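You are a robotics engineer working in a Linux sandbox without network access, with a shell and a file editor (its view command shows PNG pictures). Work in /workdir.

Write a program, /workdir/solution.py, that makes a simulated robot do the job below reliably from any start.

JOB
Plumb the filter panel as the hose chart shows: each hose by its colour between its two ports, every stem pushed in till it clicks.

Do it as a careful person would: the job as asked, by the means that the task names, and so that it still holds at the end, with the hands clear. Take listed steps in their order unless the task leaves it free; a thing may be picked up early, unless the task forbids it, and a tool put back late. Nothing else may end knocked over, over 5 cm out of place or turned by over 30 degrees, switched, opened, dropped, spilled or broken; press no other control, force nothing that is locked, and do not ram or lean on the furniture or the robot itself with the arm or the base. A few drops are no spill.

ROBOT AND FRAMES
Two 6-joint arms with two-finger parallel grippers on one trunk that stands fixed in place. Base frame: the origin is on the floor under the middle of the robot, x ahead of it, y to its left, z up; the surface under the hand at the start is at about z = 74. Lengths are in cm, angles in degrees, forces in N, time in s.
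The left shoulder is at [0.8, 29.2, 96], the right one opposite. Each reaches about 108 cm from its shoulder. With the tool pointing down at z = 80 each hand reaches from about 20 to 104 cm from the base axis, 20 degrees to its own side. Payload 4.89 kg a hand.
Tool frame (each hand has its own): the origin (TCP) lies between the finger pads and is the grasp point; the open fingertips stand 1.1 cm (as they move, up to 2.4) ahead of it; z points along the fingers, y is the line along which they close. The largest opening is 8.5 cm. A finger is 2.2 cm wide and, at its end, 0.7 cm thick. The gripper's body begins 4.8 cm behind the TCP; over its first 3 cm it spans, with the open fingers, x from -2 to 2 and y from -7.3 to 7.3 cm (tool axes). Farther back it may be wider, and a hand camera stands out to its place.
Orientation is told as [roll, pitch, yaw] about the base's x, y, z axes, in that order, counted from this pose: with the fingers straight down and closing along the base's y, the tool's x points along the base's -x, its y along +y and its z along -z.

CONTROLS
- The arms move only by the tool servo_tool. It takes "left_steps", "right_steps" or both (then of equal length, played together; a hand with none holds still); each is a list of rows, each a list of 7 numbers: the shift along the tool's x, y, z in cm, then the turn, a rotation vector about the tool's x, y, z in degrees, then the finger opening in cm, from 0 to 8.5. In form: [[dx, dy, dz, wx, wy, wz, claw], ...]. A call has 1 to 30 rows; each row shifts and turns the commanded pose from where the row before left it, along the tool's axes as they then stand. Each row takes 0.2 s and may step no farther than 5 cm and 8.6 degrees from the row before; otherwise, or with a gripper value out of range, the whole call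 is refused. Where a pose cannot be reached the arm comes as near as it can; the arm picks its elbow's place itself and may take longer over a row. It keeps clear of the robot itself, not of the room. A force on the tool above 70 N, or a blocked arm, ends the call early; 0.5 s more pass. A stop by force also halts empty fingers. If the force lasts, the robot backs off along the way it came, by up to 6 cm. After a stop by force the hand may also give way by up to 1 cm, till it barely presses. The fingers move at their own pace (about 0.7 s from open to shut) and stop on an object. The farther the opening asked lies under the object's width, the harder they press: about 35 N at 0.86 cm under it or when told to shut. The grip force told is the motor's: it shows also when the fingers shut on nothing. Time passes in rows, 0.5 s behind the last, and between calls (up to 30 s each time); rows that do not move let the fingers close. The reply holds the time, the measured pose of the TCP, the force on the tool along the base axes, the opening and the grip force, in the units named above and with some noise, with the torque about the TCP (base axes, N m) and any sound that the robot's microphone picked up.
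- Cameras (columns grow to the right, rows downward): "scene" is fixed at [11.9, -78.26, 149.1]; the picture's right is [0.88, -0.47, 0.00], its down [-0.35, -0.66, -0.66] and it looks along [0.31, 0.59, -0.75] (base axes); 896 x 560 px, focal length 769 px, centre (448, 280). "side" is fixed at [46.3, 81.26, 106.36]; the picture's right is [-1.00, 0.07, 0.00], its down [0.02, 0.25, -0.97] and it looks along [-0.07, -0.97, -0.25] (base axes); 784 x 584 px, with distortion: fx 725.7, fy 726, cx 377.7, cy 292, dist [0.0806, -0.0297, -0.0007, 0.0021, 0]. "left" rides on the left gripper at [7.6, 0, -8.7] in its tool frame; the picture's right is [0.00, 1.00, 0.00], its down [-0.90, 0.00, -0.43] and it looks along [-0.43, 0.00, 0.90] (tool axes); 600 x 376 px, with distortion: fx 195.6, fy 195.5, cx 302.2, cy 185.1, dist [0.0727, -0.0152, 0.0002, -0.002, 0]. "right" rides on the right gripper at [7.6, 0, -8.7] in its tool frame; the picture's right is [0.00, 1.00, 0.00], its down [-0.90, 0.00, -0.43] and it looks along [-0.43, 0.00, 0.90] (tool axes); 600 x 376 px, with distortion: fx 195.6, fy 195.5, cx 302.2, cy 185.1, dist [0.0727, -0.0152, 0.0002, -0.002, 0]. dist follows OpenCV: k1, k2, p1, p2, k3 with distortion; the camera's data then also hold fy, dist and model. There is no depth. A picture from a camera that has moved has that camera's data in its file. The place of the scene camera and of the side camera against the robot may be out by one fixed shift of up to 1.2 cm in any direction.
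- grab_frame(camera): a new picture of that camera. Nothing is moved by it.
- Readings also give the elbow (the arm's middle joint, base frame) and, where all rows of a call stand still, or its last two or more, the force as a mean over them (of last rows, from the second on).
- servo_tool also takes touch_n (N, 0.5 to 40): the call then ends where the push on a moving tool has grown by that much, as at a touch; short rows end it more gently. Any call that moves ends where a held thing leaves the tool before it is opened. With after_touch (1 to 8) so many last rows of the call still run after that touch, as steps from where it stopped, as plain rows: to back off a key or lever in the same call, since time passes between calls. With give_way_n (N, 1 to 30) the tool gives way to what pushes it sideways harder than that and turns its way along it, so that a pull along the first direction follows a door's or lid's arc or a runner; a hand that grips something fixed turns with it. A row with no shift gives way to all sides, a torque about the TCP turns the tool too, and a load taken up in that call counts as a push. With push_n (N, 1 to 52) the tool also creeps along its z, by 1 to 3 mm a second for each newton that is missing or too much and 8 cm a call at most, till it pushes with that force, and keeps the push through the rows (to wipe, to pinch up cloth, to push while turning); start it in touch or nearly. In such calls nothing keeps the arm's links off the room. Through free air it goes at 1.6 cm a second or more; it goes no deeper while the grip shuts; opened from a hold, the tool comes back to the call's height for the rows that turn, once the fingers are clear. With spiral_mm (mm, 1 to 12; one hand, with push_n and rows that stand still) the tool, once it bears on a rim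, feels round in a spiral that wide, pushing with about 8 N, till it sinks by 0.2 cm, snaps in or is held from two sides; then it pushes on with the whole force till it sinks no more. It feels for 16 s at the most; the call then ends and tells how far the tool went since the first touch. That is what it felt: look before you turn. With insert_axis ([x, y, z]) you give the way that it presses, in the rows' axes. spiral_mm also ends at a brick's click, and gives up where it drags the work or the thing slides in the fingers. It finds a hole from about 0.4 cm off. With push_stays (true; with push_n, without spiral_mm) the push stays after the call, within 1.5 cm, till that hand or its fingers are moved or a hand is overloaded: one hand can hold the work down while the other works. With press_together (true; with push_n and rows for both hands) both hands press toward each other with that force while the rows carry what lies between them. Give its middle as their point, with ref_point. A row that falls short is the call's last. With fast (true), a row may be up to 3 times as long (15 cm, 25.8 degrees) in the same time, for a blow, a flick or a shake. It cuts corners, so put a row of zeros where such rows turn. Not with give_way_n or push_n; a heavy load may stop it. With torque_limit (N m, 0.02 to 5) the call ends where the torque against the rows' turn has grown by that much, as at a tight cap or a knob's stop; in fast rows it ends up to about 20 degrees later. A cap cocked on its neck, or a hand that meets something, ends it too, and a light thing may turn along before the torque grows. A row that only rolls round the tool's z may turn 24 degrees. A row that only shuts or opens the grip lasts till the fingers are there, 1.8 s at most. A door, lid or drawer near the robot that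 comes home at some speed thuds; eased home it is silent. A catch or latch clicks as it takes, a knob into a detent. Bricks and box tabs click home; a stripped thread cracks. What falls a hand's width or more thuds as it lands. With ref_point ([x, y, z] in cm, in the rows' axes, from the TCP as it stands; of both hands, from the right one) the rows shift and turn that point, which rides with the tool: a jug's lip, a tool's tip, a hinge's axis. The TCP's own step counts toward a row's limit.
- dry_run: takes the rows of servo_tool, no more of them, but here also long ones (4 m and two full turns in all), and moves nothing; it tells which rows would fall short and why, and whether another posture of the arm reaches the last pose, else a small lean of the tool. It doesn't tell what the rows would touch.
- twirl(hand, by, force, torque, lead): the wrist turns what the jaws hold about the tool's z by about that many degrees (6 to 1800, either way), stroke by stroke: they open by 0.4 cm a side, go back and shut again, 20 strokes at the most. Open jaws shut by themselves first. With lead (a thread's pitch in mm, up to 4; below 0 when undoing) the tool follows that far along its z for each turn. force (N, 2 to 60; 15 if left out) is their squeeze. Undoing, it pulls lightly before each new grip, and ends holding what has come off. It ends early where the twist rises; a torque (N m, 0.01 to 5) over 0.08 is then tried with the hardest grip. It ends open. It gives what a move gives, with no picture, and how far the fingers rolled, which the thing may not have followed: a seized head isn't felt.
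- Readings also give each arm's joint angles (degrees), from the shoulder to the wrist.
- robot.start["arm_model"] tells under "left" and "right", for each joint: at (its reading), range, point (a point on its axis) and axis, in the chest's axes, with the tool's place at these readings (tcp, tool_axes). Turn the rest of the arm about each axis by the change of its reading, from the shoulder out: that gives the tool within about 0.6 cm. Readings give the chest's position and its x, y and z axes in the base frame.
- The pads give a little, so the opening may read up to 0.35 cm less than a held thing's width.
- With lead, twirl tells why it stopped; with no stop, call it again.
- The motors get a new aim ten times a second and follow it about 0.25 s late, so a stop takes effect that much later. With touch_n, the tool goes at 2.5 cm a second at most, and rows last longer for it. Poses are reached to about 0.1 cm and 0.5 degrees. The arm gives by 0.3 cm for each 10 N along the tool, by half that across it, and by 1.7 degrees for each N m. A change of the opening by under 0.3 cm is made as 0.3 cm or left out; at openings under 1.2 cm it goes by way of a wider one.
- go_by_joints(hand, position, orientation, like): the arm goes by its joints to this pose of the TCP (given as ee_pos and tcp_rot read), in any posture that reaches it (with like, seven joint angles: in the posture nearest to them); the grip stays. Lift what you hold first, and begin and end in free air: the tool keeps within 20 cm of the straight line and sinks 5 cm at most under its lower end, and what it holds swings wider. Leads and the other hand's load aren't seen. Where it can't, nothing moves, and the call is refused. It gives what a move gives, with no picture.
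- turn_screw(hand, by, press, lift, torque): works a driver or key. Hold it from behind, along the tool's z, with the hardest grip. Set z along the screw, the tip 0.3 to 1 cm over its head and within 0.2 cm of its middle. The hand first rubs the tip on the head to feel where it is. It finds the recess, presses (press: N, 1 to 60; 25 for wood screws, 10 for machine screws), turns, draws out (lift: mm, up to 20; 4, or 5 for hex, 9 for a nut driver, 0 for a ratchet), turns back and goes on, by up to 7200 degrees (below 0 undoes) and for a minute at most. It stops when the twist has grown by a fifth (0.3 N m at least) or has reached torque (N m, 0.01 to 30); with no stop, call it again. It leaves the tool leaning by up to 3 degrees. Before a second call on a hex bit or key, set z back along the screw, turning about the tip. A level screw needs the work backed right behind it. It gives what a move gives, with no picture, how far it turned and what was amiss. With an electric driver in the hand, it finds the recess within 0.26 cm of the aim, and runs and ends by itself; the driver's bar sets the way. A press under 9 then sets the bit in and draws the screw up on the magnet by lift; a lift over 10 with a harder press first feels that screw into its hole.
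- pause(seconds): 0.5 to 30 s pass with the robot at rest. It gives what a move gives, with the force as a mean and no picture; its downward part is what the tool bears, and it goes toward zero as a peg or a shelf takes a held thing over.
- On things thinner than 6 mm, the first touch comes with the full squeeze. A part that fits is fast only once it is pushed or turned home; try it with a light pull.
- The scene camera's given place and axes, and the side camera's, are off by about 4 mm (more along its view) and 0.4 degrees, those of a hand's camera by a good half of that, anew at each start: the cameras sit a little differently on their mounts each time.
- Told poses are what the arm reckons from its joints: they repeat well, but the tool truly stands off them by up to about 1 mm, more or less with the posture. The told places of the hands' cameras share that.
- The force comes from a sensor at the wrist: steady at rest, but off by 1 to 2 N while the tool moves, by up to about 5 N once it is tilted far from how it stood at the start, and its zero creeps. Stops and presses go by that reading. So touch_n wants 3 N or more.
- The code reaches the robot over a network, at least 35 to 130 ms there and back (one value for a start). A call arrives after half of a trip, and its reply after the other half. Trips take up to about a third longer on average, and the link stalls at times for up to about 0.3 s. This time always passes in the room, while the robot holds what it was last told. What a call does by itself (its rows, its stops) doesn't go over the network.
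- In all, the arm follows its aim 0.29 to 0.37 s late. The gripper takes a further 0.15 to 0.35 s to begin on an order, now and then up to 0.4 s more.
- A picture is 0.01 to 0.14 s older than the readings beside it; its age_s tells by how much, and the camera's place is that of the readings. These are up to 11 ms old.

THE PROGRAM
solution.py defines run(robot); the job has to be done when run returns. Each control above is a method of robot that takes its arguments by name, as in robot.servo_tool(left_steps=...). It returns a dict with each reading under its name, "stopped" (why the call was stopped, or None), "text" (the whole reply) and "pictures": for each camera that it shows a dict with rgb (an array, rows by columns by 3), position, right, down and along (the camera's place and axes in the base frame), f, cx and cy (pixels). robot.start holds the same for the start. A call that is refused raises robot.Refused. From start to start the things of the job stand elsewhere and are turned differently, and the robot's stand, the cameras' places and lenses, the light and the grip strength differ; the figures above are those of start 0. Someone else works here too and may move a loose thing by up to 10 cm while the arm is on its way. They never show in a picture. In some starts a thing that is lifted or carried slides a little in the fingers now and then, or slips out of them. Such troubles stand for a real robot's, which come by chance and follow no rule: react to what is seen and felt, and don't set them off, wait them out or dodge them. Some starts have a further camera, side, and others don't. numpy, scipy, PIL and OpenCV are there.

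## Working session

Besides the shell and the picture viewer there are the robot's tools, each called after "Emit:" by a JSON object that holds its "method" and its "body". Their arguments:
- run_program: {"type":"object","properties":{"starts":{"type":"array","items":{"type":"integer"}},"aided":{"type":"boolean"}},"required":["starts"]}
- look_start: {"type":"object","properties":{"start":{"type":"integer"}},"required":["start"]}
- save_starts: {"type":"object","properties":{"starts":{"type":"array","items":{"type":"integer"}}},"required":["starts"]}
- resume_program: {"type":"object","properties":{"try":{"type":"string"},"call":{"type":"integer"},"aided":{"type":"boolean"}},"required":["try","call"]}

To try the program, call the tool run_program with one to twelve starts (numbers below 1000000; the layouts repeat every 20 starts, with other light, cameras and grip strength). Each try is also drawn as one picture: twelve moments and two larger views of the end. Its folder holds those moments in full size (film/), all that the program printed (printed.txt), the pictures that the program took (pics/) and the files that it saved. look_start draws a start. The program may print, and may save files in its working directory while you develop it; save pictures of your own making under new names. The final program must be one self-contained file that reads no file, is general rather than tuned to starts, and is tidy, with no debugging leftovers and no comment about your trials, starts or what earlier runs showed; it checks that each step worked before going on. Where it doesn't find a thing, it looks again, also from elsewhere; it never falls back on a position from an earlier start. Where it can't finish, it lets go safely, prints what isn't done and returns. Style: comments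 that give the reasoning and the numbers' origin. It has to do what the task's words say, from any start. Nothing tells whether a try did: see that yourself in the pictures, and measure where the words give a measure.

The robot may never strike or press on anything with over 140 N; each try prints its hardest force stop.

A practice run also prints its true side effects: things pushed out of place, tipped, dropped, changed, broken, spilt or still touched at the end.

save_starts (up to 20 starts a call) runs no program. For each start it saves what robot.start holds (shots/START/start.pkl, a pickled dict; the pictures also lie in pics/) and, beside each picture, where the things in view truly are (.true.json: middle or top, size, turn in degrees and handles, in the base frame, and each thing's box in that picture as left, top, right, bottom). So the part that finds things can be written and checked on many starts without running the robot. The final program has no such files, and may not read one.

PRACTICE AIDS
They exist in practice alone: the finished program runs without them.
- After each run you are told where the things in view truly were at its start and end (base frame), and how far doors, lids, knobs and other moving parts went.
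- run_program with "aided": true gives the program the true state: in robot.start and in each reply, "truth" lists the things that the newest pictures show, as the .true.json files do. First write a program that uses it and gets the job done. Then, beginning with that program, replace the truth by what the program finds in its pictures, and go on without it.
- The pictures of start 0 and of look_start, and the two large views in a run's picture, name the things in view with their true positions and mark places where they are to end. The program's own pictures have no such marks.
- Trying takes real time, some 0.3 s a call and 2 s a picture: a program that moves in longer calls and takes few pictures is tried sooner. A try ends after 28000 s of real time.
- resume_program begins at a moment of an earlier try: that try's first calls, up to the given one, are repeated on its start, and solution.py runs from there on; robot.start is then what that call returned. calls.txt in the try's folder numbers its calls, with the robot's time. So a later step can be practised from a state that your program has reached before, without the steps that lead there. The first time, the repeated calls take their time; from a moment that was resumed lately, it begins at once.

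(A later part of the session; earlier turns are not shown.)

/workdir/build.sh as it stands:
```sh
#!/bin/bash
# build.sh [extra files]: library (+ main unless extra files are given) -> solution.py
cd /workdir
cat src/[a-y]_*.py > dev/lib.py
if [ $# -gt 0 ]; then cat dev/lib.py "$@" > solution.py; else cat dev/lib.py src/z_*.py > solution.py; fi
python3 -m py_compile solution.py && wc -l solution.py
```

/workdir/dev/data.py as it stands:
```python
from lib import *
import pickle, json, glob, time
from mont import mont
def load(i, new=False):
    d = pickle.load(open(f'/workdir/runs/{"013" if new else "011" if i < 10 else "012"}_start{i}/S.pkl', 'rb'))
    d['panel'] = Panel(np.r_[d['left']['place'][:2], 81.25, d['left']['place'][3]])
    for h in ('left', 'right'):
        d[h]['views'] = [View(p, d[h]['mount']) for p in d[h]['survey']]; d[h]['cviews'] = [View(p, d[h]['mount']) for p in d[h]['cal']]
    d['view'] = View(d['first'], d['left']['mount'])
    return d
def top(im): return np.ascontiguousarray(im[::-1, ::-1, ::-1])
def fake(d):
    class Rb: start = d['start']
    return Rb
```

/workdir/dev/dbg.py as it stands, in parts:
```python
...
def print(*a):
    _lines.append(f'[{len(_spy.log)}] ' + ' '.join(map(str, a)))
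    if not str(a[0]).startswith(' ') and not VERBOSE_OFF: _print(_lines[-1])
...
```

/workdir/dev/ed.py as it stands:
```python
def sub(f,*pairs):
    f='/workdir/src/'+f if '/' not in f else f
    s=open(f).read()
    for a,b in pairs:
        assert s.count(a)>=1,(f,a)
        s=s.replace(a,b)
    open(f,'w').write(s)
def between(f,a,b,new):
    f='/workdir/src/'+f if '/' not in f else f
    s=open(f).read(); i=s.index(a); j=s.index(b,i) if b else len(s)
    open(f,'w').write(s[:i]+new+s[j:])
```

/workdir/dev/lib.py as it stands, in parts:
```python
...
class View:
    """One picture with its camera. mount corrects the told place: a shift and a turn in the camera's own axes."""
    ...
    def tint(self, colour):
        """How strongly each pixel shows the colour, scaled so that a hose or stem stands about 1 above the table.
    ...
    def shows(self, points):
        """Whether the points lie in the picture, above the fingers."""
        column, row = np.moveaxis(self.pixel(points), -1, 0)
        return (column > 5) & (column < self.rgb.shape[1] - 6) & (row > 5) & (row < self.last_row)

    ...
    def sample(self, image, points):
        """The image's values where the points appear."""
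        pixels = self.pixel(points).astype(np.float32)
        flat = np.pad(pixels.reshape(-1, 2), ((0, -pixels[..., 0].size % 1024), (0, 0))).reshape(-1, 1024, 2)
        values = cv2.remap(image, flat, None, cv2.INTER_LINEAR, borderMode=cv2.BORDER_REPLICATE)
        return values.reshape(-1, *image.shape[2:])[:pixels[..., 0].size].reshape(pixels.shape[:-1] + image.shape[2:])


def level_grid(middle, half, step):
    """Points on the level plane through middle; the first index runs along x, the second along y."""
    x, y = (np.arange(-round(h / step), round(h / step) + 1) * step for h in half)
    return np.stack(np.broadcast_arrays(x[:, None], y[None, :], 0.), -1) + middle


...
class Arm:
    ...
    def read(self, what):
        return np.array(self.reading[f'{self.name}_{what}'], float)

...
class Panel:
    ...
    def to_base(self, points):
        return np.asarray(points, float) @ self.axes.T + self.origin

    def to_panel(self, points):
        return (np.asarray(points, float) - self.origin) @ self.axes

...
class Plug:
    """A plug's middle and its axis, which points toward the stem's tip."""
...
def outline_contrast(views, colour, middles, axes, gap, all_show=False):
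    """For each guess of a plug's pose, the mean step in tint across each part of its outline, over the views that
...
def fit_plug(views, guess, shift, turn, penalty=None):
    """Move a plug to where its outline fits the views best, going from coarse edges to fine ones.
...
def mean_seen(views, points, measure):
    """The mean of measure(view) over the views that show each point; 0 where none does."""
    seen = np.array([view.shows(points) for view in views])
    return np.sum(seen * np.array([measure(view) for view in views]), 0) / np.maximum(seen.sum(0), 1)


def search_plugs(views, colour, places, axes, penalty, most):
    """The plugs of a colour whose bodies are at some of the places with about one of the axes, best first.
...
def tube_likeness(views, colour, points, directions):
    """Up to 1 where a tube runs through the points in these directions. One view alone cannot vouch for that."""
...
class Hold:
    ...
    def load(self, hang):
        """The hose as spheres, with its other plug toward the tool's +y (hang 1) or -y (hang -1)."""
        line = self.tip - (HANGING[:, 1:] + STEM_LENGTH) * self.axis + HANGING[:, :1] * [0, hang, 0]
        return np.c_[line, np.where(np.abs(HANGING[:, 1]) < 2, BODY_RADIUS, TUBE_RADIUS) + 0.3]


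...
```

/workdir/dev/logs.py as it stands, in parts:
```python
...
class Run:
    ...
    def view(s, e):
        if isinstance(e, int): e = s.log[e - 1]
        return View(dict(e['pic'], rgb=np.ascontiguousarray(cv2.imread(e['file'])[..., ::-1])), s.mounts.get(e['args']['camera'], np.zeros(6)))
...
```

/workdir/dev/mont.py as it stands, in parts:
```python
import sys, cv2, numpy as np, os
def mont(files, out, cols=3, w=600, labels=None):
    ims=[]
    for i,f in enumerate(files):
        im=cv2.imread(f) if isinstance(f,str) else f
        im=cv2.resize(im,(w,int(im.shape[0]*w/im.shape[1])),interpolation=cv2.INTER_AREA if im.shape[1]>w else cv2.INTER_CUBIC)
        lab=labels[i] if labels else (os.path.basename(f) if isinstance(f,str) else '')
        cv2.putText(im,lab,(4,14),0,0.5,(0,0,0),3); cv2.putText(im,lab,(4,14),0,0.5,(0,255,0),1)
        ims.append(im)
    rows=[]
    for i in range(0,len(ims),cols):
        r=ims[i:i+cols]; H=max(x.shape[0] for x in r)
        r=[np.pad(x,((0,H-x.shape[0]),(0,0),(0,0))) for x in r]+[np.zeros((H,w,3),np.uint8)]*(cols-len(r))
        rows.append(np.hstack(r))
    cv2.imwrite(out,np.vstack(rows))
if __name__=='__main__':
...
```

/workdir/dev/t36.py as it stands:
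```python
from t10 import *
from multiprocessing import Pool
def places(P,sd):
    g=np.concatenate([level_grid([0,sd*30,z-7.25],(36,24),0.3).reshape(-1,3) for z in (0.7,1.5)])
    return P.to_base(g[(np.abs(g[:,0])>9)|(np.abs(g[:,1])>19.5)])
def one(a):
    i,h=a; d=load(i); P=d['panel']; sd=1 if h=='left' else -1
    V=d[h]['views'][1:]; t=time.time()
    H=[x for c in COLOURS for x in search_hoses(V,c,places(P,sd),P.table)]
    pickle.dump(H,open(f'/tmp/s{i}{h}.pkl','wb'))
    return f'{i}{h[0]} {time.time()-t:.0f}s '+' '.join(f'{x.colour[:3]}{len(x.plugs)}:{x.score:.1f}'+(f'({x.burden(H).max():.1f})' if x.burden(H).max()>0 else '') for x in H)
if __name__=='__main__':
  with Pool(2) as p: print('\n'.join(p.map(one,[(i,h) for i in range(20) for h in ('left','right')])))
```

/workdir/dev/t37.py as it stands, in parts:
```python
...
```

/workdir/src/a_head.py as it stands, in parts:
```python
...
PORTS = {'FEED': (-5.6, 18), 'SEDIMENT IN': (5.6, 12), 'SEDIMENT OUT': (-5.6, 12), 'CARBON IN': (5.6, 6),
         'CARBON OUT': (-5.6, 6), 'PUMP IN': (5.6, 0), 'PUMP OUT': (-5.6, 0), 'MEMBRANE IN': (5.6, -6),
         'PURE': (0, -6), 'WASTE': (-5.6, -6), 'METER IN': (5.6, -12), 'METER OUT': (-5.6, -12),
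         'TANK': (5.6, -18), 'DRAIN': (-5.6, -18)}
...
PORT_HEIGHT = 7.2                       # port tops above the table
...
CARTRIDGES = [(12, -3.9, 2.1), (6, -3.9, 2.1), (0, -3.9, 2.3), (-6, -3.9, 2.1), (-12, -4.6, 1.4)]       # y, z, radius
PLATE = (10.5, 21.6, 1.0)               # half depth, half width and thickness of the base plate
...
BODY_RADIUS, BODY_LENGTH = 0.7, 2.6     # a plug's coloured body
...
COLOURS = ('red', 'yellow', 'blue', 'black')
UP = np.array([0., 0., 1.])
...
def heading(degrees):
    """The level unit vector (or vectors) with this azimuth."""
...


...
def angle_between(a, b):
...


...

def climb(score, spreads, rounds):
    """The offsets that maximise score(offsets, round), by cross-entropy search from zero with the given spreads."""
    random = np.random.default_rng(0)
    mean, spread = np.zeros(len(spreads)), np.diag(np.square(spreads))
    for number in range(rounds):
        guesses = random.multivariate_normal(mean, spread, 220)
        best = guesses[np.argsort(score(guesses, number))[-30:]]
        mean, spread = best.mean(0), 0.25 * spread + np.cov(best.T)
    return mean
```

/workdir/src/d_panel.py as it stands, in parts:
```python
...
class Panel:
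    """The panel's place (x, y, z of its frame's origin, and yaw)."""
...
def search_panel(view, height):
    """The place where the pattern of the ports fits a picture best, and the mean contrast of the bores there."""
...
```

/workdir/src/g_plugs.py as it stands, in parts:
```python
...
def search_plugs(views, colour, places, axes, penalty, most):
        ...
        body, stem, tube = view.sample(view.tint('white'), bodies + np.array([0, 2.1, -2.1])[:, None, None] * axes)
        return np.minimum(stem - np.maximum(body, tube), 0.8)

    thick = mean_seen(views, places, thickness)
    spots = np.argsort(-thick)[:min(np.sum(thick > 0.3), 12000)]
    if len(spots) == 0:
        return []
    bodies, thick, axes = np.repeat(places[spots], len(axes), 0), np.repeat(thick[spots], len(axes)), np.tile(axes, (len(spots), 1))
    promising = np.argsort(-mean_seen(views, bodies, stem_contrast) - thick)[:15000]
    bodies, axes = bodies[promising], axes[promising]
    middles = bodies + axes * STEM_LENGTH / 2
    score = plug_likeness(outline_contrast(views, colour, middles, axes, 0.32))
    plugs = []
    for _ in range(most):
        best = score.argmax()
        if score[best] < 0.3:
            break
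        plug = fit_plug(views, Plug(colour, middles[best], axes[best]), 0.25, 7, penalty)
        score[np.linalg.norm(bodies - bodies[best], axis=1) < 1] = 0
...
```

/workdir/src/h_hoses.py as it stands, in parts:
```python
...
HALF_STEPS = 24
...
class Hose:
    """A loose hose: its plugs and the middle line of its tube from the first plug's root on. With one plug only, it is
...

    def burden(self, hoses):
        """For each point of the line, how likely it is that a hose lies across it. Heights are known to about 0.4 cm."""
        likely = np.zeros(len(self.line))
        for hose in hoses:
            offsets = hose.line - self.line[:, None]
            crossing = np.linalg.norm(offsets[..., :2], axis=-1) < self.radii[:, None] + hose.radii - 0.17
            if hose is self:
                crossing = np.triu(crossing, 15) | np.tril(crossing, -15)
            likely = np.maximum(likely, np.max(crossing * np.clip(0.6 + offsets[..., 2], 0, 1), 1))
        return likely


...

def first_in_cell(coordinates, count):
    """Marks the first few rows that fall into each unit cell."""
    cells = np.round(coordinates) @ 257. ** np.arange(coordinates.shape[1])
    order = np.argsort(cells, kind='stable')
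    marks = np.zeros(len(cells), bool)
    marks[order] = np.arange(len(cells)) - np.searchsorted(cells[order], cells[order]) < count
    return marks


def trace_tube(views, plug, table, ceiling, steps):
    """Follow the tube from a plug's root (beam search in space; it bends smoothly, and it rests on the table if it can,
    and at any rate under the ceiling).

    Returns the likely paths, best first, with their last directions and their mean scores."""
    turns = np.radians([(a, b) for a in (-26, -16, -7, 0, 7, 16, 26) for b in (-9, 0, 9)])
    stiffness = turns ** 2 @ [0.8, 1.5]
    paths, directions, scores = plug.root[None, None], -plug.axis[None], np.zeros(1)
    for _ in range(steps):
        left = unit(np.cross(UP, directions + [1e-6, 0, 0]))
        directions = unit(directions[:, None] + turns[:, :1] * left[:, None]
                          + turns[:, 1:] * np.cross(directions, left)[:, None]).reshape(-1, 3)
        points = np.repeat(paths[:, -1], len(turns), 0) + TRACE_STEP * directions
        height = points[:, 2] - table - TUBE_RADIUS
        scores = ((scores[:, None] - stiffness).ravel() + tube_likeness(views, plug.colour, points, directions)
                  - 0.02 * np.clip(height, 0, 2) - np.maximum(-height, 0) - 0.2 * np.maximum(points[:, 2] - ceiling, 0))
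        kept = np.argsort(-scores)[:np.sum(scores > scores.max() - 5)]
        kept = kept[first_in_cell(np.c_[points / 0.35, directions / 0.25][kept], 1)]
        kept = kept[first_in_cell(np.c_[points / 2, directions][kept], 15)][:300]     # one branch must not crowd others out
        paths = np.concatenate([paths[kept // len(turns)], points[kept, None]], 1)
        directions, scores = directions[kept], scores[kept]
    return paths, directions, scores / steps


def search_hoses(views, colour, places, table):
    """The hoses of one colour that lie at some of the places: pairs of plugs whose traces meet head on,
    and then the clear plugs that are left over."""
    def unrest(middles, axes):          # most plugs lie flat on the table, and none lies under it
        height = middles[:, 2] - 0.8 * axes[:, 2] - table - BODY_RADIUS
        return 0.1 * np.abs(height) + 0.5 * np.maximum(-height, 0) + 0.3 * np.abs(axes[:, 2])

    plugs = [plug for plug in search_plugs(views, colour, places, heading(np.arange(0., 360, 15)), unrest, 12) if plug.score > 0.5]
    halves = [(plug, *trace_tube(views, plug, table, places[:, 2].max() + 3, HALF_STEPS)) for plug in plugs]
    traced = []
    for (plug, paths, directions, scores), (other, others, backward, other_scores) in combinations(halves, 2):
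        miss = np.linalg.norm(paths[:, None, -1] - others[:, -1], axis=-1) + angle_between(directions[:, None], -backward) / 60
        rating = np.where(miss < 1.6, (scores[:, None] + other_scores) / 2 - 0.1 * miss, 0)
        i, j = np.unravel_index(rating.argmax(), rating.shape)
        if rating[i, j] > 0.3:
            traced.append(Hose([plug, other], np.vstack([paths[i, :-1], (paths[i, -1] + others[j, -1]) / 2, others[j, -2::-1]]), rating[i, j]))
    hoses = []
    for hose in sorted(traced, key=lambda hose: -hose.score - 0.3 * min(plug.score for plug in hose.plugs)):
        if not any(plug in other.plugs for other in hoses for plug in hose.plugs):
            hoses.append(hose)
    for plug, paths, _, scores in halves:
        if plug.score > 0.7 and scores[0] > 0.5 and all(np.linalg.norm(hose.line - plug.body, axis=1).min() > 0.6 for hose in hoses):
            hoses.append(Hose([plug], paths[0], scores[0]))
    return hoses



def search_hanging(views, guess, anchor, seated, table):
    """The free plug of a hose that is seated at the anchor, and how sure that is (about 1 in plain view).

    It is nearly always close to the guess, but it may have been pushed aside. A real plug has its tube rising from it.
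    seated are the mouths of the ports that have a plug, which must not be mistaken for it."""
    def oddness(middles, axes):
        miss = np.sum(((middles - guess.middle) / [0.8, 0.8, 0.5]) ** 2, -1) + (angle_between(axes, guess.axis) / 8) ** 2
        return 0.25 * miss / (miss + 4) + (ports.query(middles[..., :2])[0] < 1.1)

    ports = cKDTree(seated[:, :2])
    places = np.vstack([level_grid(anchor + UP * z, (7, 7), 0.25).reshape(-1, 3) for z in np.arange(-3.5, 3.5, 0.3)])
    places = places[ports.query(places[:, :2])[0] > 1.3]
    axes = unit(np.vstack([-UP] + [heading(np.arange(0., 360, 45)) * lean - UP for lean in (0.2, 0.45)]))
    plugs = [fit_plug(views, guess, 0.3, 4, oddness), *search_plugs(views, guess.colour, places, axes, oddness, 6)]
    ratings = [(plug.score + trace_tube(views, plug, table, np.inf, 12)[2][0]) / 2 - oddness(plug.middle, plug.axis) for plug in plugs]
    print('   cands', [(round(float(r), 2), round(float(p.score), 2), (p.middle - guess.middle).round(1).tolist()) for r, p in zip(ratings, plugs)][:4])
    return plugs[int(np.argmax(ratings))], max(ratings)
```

```bash
cd /workdir && python3 - <<'E'
import sys; sys.path.insert(0,'dev')
from ed import *
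sub('h_hoses.py',
("        kept = kept[first_in_cell(np.c_[points / 2, directions][kept], 15)][:300]     # one branch must not crowd others out",
 "        kept = kept[first_in_cell(np.c_[points[:, :2], 2 * directions[:, :2]][kept], 5)][:400]    # one branch must not crowd others out"),
("miss < 1.6","miss < 2"),
('''    def burden(self, hoses):''','''    def inside(self, points):
        """How deep the points reach into the U, seen from above."""
        return max(cv2.pointPolygonTest(self.line[:, :2].astype(np.float32), (x, y), True) for x, y, _ in points.tolist())

    def burden(self, hoses):'''),
('''            likely = np.maximum(likely''','''            elif len(self.plugs) == len(hose.plugs) == 2 and max(self.inside(hose.line), hose.inside(self.line)) < 0.4:
                continue                # they only touch
            likely = np.maximum(likely'''))
between('h_hoses.py','def search_hoses','def search_hanging','''def hose_candidates(views, colour, places, table):
    """The hoses of one colour that may lie at some of the places: pairs of plugs whose traces meet head on, and the
    halves traced from clear plugs."""
    def unrest(middles, axes):          # most plugs lie flat on the table, and none lies under it
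        height = middles[:, 2] - 0.8 * axes[:, 2] - table - BODY_RADIUS
        return 0.1 * np.abs(height) + 0.5 * np.maximum(-height, 0) + 0.3 * np.abs(axes[:, 2])

    plugs = [plug for plug in search_plugs(views, colour, places, heading(np.arange(0., 360, 15)), unrest, 12) if plug.score > 0.5]
    halves = [(plug, *trace_tube(views, plug, table, places[:, 2].max() + 3, HALF_STEPS)) for plug in plugs]
    hoses = [Hose([plug], paths[0], scores[0]) for plug, paths, _, scores in halves if plug.score > 0.7 and scores[0] > 0.5]
    for (plug, paths, directions, scores), (other, others, backward, other_scores) in combinations(halves, 2):
        miss = np.linalg.norm(paths[:, None, -1] - others[:, -1], axis=-1) + angle_between(directions[:, None], -backward) / 60
        rating = np.where(miss < 2, (scores[:, None] + other_scores) / 2 - 0.1 * miss, 0)
        i, j = np.unravel_index(rating.argmax(), rating.shape)
        if rating[i, j] > 0.3:
            hoses.append(Hose([plug, other], np.vstack([paths[i, :-1], (paths[i, -1] + others[j, -1]) / 2, others[j, -2::-1]]), rating[i, j]))
    return hoses


def search_hoses(views, places, table):
    """The hoses at these places. Whole and clear ones come first; one that has its plug on another, or mostly runs
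    along another, is that one seen a second time."""
    hoses = []
    for hose in sorted([hose for colour in COLOURS for hose in hose_candidates(views, colour, places, table)],
                       key=lambda hose: -len(hose.plugs) - hose.score - 0.3 * min(plug.score for plug in hose.plugs)):
        known = cKDTree(np.vstack([other.line for other in hoses] + [np.zeros(3)]))
        if np.mean(known.query(hose.line)[0] < 0.5) < 0.6 and all(known.query(plug.body)[0] > 0.5 for plug in hose.plugs):
            hoses.append(hose)
    return hoses


''')
sub('dev/t36.py',("[x for c in COLOURS for x in search_hoses(V,c,places(P,sd),P.table)]","search_hoses(V,places(P,sd),P.table)"),("(np.abs(g[:,0])>9)|(np.abs(g[:,1])>19.5)","(np.abs(g[:,0])>8.5)|(np.abs(g[:,1])>15)"),
("print('\\n'.join(p.map(one,[(i,h) for i in range(20) for h in ('left','right')])))","print('\\n'.join(s for s in p.map(one,[(i,h) for i in range(20) for h in ('left','right')]) if '(' in s or '1:' in s or s.count(':')!=(4 if 'l ' in s[:4] else 3)))"))
E
./build.sh src/z_main.py dev/dbg.py; cd dev; time python3 t36.py; python3 t37.py 1l 4l 10r 12l 16r 4r 5l 18l
```

```text
1395 solution.py
1l 6s yel2:0.8(1.0) yel2:0.7(1.0) yel2:0.6(1.0) red1:0.9
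4r 4s blu2:0.9(0.9) blu2:0.9(0.5) bla2:0.6
5l 6s red2:0.8 yel2:0.7 yel2:0.7 yel1:0.8(1.0)
10l 5s red2:0.8(0.3) yel2:0.7 yel2:0.7 yel2:0.6(1.0) bla2:0.5(1.0)
10r 3s blu2:0.9(1.0) blu2:0.8(0.9) bla1:0.7(1.0)
11r 4s blu2:0.9 blu2:0.9 bla1:0.6
13l 5s red2:0.9 yel2:0.8 yel2:0.8 yel2:0.7 bla2:0.3(1.0)
16r 3s blu2:0.9(0.8) blu2:0.8 bla2:0.7(0.8)
18l 4s red2:0.8(1.0) yel2:0.7(0.1) yel2:0.7 yel2:0.7
18r 4s blu2:0.9(1.0) blu2:0.8 bla2:0.7
real	1m27.419s
user	2m48.012s
sys	0m4.359s
```

View /workdir/v/a.png

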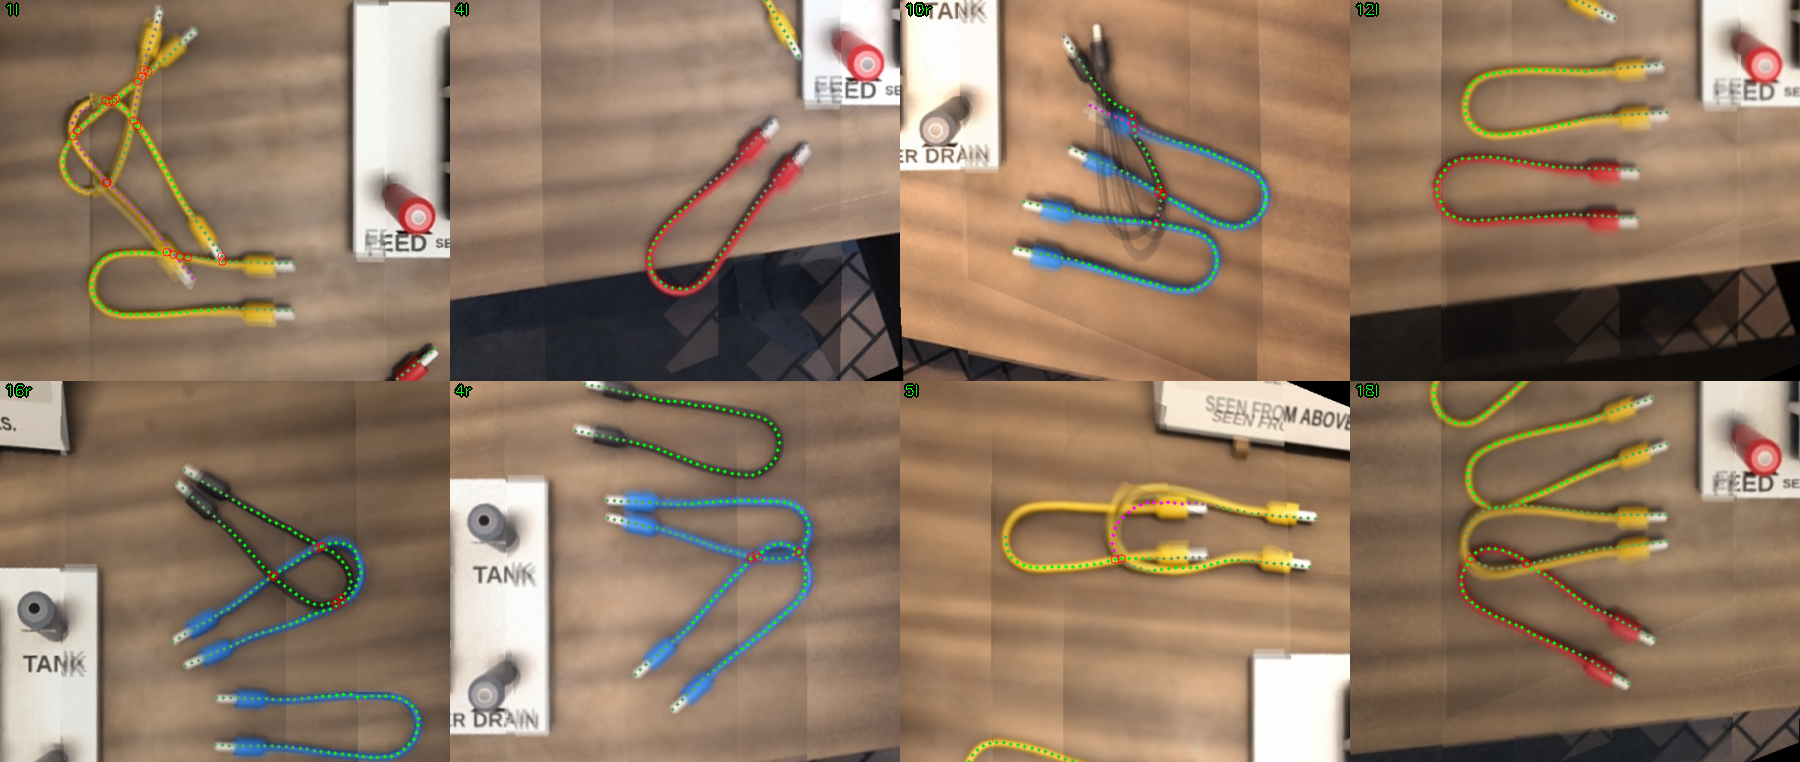

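```bash
cd /workdir/dev; cat > t39.py <<'E'
from t36 import *
d=load(11); P=d['panel']; V=d['right']['views'][1:]; g=places(P,-1); colour='black'
p=fit_plug(V,Plug('black',P.to_base([11.3,-28.4,-6.5]),P.axes@[0.5,0.85,0]),0.4,8); print(P.to_panel(p.middle),p.axis,p.score)
def thickness(view,places):
    width = 2 * BODY_RADIUS * view.focal[0] / np.median(np.linalg.norm(g - view.centre, axis=1))
    core = cv2.erode(cv2.GaussianBlur(view.tint(colour), (0, 0), width / 8), np.ones((max(int(width / 3), 1),) * 2))
    return np.minimum(view.sample(cv2.morphologyEx(core, cv2.MORPH_TOPHAT, np.ones((int(3.5 * width) | 1,) * 2)), places), 0.8)
th=mean_seen(V,g,lambda v:thickness(v,g)); k=np.linalg.norm(g-p.body,axis=1).argmin(); print(th[k],(th>th[k]).sum(),(th>0.3).sum())
spots=np.argsort(-th)[:min((th>0.3).sum(),12000)]; axes=heading(np.arange(0.,360,15))
bodies, thick, axes = np.repeat(g[spots], len(axes), 0), np.repeat(th[spots], len(axes)), np.tile(axes, (len(spots), 1))
def stem_contrast(view):
    body, stem, tube = view.sample(view.tint('white'), bodies + np.array([0, 2.1, -2.1])[:, None, None] * axes)
    return np.minimum(stem - np.maximum(body, tube), 0.8)
s=mean_seen(V,bodies,stem_contrast)+thick; m=(np.linalg.norm(bodies-p.body,axis=1)<0.4)&(axes@p.axis>0.97); print(s[m].max(),(s>s[m].max()).sum())
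b=bodies[np.argsort(-s)[:15000]]; q=P.to_panel(b); print(np.histogram2d(q[:,0],q[:,1],[[-36,-24,-12,12,20,36],[-54,-40,-23,-15,-6]])[0])
print([(P.to_panel(x.middle).round(1),round(x.score,2)) for x in search_plugs(V,colour,g,heading(np.arange(0.,360,15)),None,12)])
E
python3 t39.py
```

```text
[ 10.60819448 -27.88272819  -6.71137551] [0.42682488 0.90284773 0.05183145] 0.9132166135311127
0.4360851049423218 3055 6328
1.172773838043213 14062
[[2815. 1169.  133.    0.]
 [   0.   94.  149.    0.]
 [   5.  129. 4268.    3.]
 [   0.   87.    0.    0.]
 [3123.  894. 1299.  510.]]
[(array([ 14. , -30. ,  -6.7]), np.float64(0.9)), (array([ 33.4, -18.6,  -5.8]), np.float64(0.63)), (array([ -4.2, -19.1,  -2.9]), np.float64(0.55)), (array([ -4.7, -18.8,  -4.2]), np.float64(0.52)), (array([-24.9, -42. ,  -5.2]), np.float64(0.36)), (array([  4.8, -18.2,  -5.2]), np.float64(0.36)), (array([-24.4, -45.3,  -4.6]), np.float64(0.33))]
```

```bash
cd /workdir && python3 - <<'E'
import sys; sys.path.insert(0,'dev')
from ed import *
s=open('src/h_hoses.py').read(); i=s.index('def first_in_cell'); j=s.index('def trace_tube'); f=s[i:j]
open('src/h_hoses.py','w').write(s[:i]+s[j:])
sub('a_head.py',('def climb(',f+'def climb('))
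sub('g_plugs.py',("    promising = np.argsort(-mean_seen(views, bodies, stem_contrast) - thick)[:15000]\n",
"    promising = np.argsort(-mean_seen(views, bodies, stem_contrast) - thick)\n    promising = promising[first_in_cell(bodies[promising] / 1.2, 50)][:15000]      # large dark patches must not crowd plugs out\n"))
between('h_hoses.py','    """The hoses at these places.','    return hoses\n\n\ndef search_hanging','''    """The hoses at these places. Whole and clear ones come first; one that shares a stem with another, or mostly runs
    along another, is that one or its shadow seen a second time."""
    hoses = []
    for hose in sorted([hose for colour in COLOURS for hose in hose_candidates(views, colour, places, table)],
                       key=lambda hose: -len(hose.plugs) - hose.score - 0.3 * min(plug.score for plug in hose.plugs)):
        if not any(np.linalg.norm(plug.tip - end.tip) < 1.1 for other in hoses for end in other.plugs for plug in hose.plugs):
            if not hoses or np.mean(cKDTree(np.vstack([other.line for other in hoses])).query(hose.line)[0] < 0.7) < 0.6:
                hoses.append(hose)
''')
E
./build.sh src/z_main.py dev/dbg.py; cd dev; time python3 t36.py; python3 t37.py 1l 10l 10r 5l
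```

```text
1396 solution.py
1l 5s yel2:0.8(1.0) yel2:0.7(1.0) yel2:0.6(1.0) red1:0.9
4r 4s blu2:0.9(0.9) blu2:0.9(0.5) bla2:0.6
5l 6s red2:0.8 yel2:0.7(0.7) yel2:0.7 yel2:0.7(1.0)
10l 5s red2:0.8(0.3) yel2:0.7 yel2:0.7 yel2:0.6(1.0)
10r 3s blu2:0.9(1.0) blu2:0.8(0.9) bla1:0.7(1.0)
13l 5s red2:0.9 yel2:0.8 yel2:0.8 yel2:0.7 bla2:0.3(1.0)
16r 5s blu2:0.9(0.6) blu2:0.8 bla2:0.6(1.0)
18l 6s red2:0.8(1.0) yel2:0.7(0.1) yel2:0.7 yel2:0.7
18r 5s blu2:0.9(1.0) blu2:0.8 bla2:0.7
real	1m32.764s
user	2m53.503s
sys	0m4.012s
```

```bash
cd /workdir && sed -i 's/if rating\[i, j\] > 0.3:/if rating[i, j] > 0.38:/' src/h_hoses.py && ./build.sh src/z_main.py dev/dbg.py; cd dev; cat > t40.py <<'E'
from logs import *
COL={'FEED':'red','SEDIMENT IN':'red','WASTE':'black','DRAIN':'black','PURE':'blue','METER IN':'blue','METER OUT':'blue','TANK':'blue'}
r=Run('032_start0'); es=[e for e in r.pics if 'inspect' in e['chain']]; print(len(es))
fs=[e['file'] for e in es]; r=Run('032_start5'); es=[e for e in r.pics if 'inspect' in e['chain']]; print(len(es))
mont(fs[:4]+[e['file'] for e in es][:2],'../v/a.png',3,600)
E
python3 t40.py
```

```text
1396 solution.py
4
4
```

View /workdir/v/a.png

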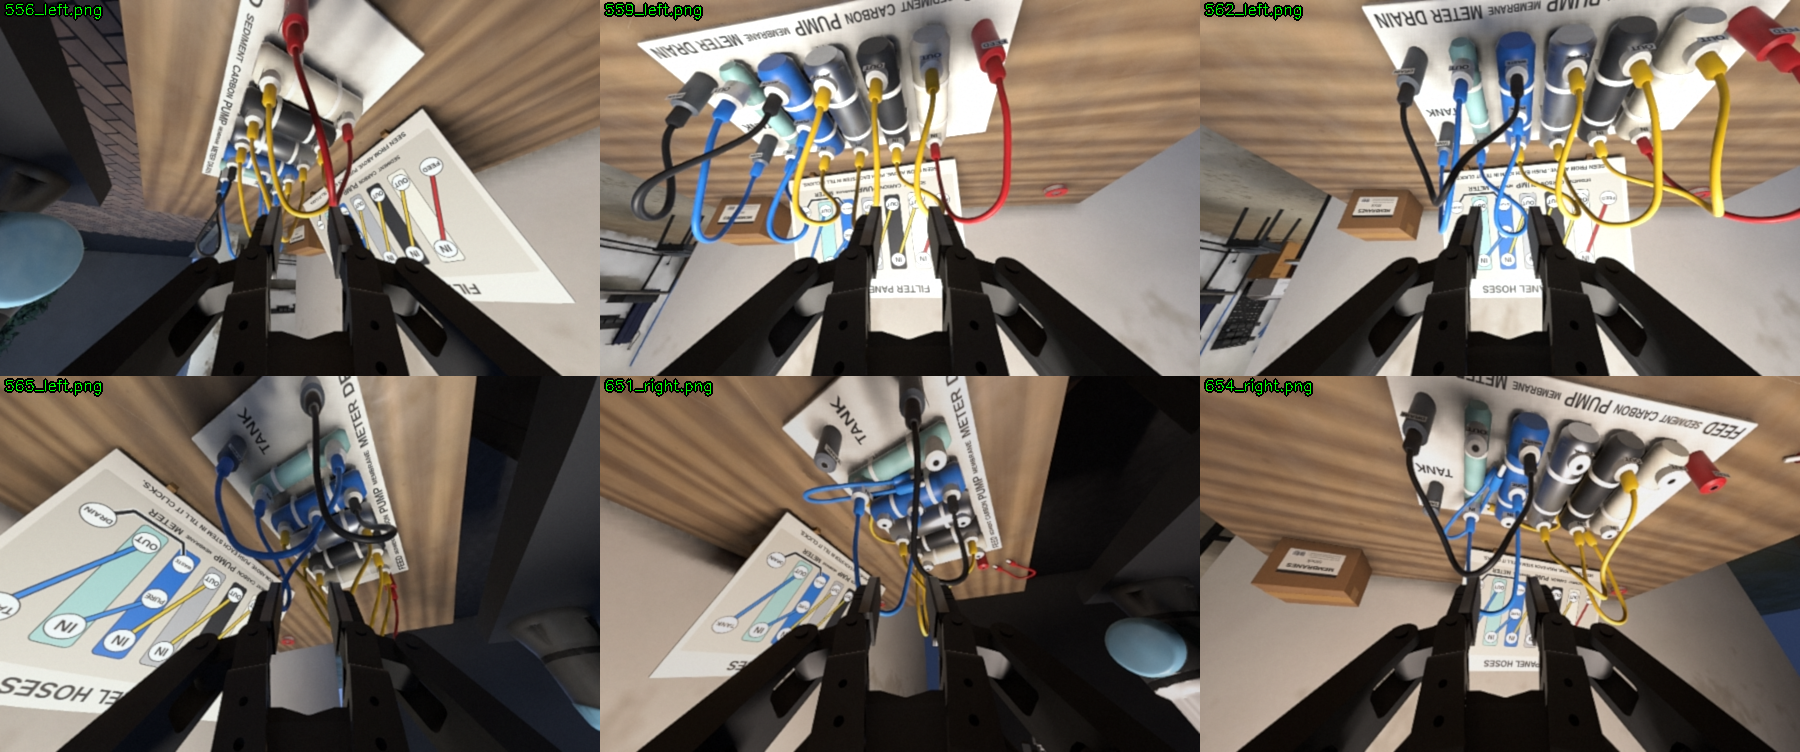

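```bash
cd /workdir/dev; cat > t40.py <<'E'
from logs import *
COL={'FEED':'red','SEDIMENT IN':'red','WASTE':'black','DRAIN':'black','PURE':'blue','METER IN':'blue','METER OUT':'blue','TANK':'blue'}
for name in (0,2,3,6,9,5):
    r=Run(f'032_start{name}'); V=[r.view(e) for e in r.pics if 'inspect' in e['chain']]; o=[]
    for port in PORTS:
        c=COL.get(port,'yellow'); m=r.P.port(port)
        dz=np.arange(-0.6,1.3,0.1); mid=m+(0.5+dz)[:,None]*UP
        vs=[v for v in V if v.shows(m) and v.shows(m+4*UP)]
        # body width profile: shoulder of the root end
        C=outline_contrast(vs,c,mid,np.tile(-UP,(len(dz),1)),0.22,True)
        k=(C@[0.3,1,0,0,0.0]).argmax()
        p=fit_plug(vs,Plug(c,m+0.8*UP,-UP),np.array([0.1,0.1,0.3]),1)
        tube=tube_likeness(vs,c,m+np.arange(3.6,5.5,0.4)[:,None]*UP,np.tile(UP,(5,1))).mean()
        o.append(f'{C[6,0]:.1f}/{tube:.1f}/{dz[k]:+.1f}/{p.middle[2]-m[2]-0.5:+.1f}')
    print(name,' '.join(o))
E
python3 t40.py
```

```text
0 0.8/0.7/-0.4/+0.0 0.9/0.4/-0.2/-0.2 0.8/0.4/-0.2/-0.2 0.6/0.2/-0.1/+0.0 0.8/0.6/-0.3/-0.2 0.5/0.6/-0.0/-0.1 0.7/0.5/-0.2/-0.2 0.5/0.3/-0.0/-0.1 0.3/0.4/-0.1/+0.0 1.1/0.7/-0.2/-0.3 0.9/0.5/-0.4/-0.2 0.8/0.6/-0.2/-0.2 1.0/0.6/-0.4/-0.2 1.1/0.5/-0.2/-0.1
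2 0.8/0.4/-0.4/-0.1 0.7/0.6/-0.1/-0.1 0.7/0.3/-0.1/-0.2 0.5/0.4/-0.1/-0.2 0.7/0.4/-0.2/-0.4 0.4/0.1/-0.1/-0.0 0.8/0.5/-0.0/-0.1 0.4/0.3/-0.0/-0.1 0.4/0.3/-0.0/-0.1 0.9/0.9/-0.1/-0.4 0.9/0.5/-0.2/-0.2 0.8/0.6/-0.1/-0.1 1.0/0.3/-0.3/-0.3 1.3/0.5/-0.2/-0.2
3 0.7/0.6/-0.3/-0.2 0.7/0.5/-0.2/-0.1 0.8/0.4/-0.2/-0.1 0.5/0.3/-0.2/-0.1 0.8/0.4/-0.3/-0.3 0.5/0.2/-0.1/-0.1 0.8/0.5/-0.1/-0.1 0.4/0.3/-0.1/-0.1 0.5/0.3/-0.1/-0.0 1.1/1.0/-0.3/-0.3 0.9/0.4/-0.2/-0.1 0.9/0.6/-0.2/-0.1 0.9/0.7/-0.3/-0.2 1.2/0.5/-0.2/-0.2
6 0.7/0.5/-0.2/-0.2 0.7/0.4/-0.0/-0.2 0.5/0.2/-0.0/-0.3 0.5/0.3/-0.0/+0.1 0.7/0.3/-0.2/-0.2 0.4/0.4/-0.1/-0.1 0.7/0.4/-0.2/-0.3 0.4/0.3/-0.2/-0.2 0.3/0.4/-0.2/+0.0 1.0/0.8/-0.3/-0.4 0.6/0.5/-0.3/-0.2 0.6/0.8/-0.3/-0.2 0.5/0.4/-0.4/-0.3 0.9/0.7/-0.4/-0.3
9 0.7/0.8/-0.4/-0.2 0.5/0.3/-0.1/-0.3 0.7/0.3/-0.2/-0.2 0.4/0.3/-0.1/-0.1 0.8/0.5/-0.2/-0.2 0.4/0.2/-0.1/-0.1 0.8/0.5/-0.1/-0.1 0.4/0.2/-0.1/+0.0 0.5/0.4/-0.1/-0.1 1.1/1.0/-0.3/-0.3 0.8/0.5/-0.3/-0.2 0.8/0.6/-0.0/-0.0 0.8/0.6/-0.3/-0.1 1.2/0.5/-0.3/-0.1
5 0.2/0.0/-0.4/-1.4 0.0/0.0/+0.5/-0.1 -0.1/0.0/+1.2/+1.0 0.4/0.6/+0.1/-0.1 0.6/0.2/-0.1/-0.3 0.5/0.1/+0.1/-0.0 0.0/0.0/-0.6/+0.9 0.0/0.0/+1.1/+0.9 0.5/0.3/+0.1/+0.1 1.0/0.9/-0.2/-0.3 0.6/0.6/-0.1/-0.2 0.1/0.1/+0.9/+0.9 0.0/0.1/-0.6/-1.3 1.1/0.4/-0.2/-0.1
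```

```bash
cd /workdir && cp src/z_main.py v/z_main_032.py && python3 - <<'E'
import sys; sys.path.insert(0,'dev')
from ed import *
between('d_panel.py','def search_panel','def find_bore','''def search_panel(view, height):
    """The place where the panel fits a picture from above best, and how well (about 1 in plain view).

    Its landmarks stay in sight when hoses are on it: the edge of the white plate, and the black and the blue cartridge."""
    half_depth, half_width, thickness = PLATE
    edge = np.array([(x, side * half_width, 0, side) for x in np.linspace(-9, 9, 8) for side in (-1, 1)]
                    + [(side * half_depth, y, side, 0) for y in (-20, -16, -9, 0, 9, 16, 20) for side in (-1, 1)])
    tops = {y: [(x, y, z + radius) for x in (-4, -1.2, 1.2, 4)] for y, z, radius in CARTRIDGES}

    def fit(places, gap):
        def tint(colour, spots):
            x, y, z = np.transpose(spots)[..., None]
            yaws = places[:, 3:]
            return view.sample(view.tint(colour), places[:, None, :3] + x * heading(yaws) + y * heading(yaws + 90) + z * UP)

        inside, outside = (tint('white', np.c_[edge[:, :2] + k * edge[:, 2:], np.full(len(edge), thickness - PORT_HEIGHT)]) for k in (-gap, gap))
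        marks = [np.minimum(inside - outside, 1).mean(1), np.minimum(tint('black', tops[6]) - tint('black', tops[12]), 1).mean(1),
                 np.minimum(tint('blue', tops[-6]) - tint('blue', tops[6]), 1).mean(1)]
        return 0.7 * marks[0] + 0.3 * np.min(marks, 0)

    middles = level_grid([58, 0, height], (36, 30), 1.2).reshape(-1, 3)
    guesses = [np.c_[middles, np.full(len(middles), yaw)] for yaw in np.arange(-40., 41, 4)]
    best = np.vstack(guesses)[np.concatenate([fit(places, 1.5) for places in guesses]).argmax()]
    place = best + climb(lambda offsets, number: fit(best + offsets, max(1 - number / 10, 0.25)), [0.7, 0.7, 0, 2], 12)
    return Panel(place), fit(place[None], 0.6)[0]


''')
E
./build.sh src/z_main.py dev/dbg.py; cd dev; cat > t41.py <<'E'
from data import *
from logs import Run
np.set_printoptions(precision=2,suppress=True)
for i in range(20):
    d=load(i); t=time.time(); p,s=search_panel(d['view'],81.2); q,s2=search_panel(View(d['first'],np.zeros(6)),81.2); print(i,(p.place-d['panel'].place)[[0,1,3]],(q.place-d['panel'].place)[[0,1,3]],round(s,2),round(time.time()-t,1),end=' | ' if i%2==0 else '\n')
for n in (0,2,5):
    r=Run(f'032_start{n}')
    for e in [r.pics[0]]+[e for e in r.pics if 'inspect' in e['chain']]+[e for e in r.pics if 'survey' in e['chain']][:6:2]:
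        p,s=search_panel(r.view(e),81.2); print((p.place-r.P.place)[[0,1,3]].round(1),round(s,2),end=' ')
    print()
E
python3 t41.py
```

```text
1407 solution.py
0 [-0.12 -0.09 -0.09] [-3.21  1.08 -9.9 ] 0.6 1.0 | 1 [-0.1  -0.16  0.07] [-0.31 -0.15 -0.06] 0.77 1.1
2 [ 0.01 -0.09  0.1 ] [-0.11 -0.22  0.03] 0.77 0.9 | 3 [-0.03 -0.05  0.  ] [ 0.01 -0.07  0.16] 0.8 0.9
4 [-0.04 -0.19  0.04] [-0.09 -0.1  -0.25] 0.68 0.9 | 5 [ 0.08 -0.17  0.03] [ 0.09 -0.38 -0.12] 0.77 0.9
6 [-0.16  0.09 -0.01] [-0.    0.03  0.59] 0.64 0.9 | 7 [ 0.09 -0.19  0.04] [ 0.16 -0.16  0.  ] 0.76 0.8
8 [-0.04  0.06  0.02] [ 0.03 -0.08 -0.07] 0.78 0.8 | 9 [0.   0.02 0.08] [-0.14  0.13 -0.12] 0.78 0.8
10 [-0.03 -0.2   0.06] [-0.34 -0.18  0.18] 0.77 0.9 | 11 [-0.06 -0.04  0.06] [-0.23  0.24 -0.2 ] 0.76 0.8
12 [-0.08 -0.    0.05] [-0.13 -0.28 -0.14] 0.69 0.9 | 13 [ 0.11 -0.15 -0.01] [ 0.07 -0.24  0.29] 0.49 0.9
14 [-0.05 -0.07  0.11] [ 0.04 -0.41  0.27] 0.79 0.9 | 15 [-0.05 -0.09  0.32] [-0.36 -0.14  0.08] 0.56 0.9
16 [ 0.07  0.06 -0.08] [-0.01  0.11 -0.35] 0.76 1.0 | 17 [ 0.06 -0.08  0.08] [ 0.   -0.01 -0.11] 0.77 0.8
18 [ 0.   -0.18  0.04] [-0.16  0.02  0.29] 0.75 0.8 | 19 [ 0.05 -0.26  0.06] [-0.14 -0.39  0.37] 0.72 1.0
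[-0.1 -0.1 -0.1] 0.61 [-0.  -0.3  0.1] 0.38 [ 0.1 -0.4 -0.8] 0.52 [ 0.3 -0.  -0.5] 0.49 [-0.1  0.2  0.2] 0.53 [ -3.1  -1.1 -19.5] 0.11 [-9.3 23.6  9.6] 0.14 [ 0.3 -0.2  1.4] 0.3 
[ 0.1 -0.1  0.2] 0.79 [-0.   0.3 -0.1] 0.43 [-0.1  0.1  0.4] 0.54 [ 0.1 -0.2 -0.7] 0.53 [-0.  -0.3 -0.1] 0.35 [-0.5 -0.3 -2. ] 0.41 [-11.9  15.    7.1] 0.18 [ 0.2 -0.3  1.3] 0.34 
[ 0.1 -0.1  0.1] 0.78 [0.  0.3 0.4] 0.47 [36.3 11.2 -7.4] 0.37 [ 0.4 -0.2 -0.2] 0.65 [ 0.1 -0.4 -0.3] 0.43 [-6.7  7.6  1.3] 0.18 [-13.8  31.7  -5.6] 0.15 [ 0.2 -0.2  0.9] 0.34 
```

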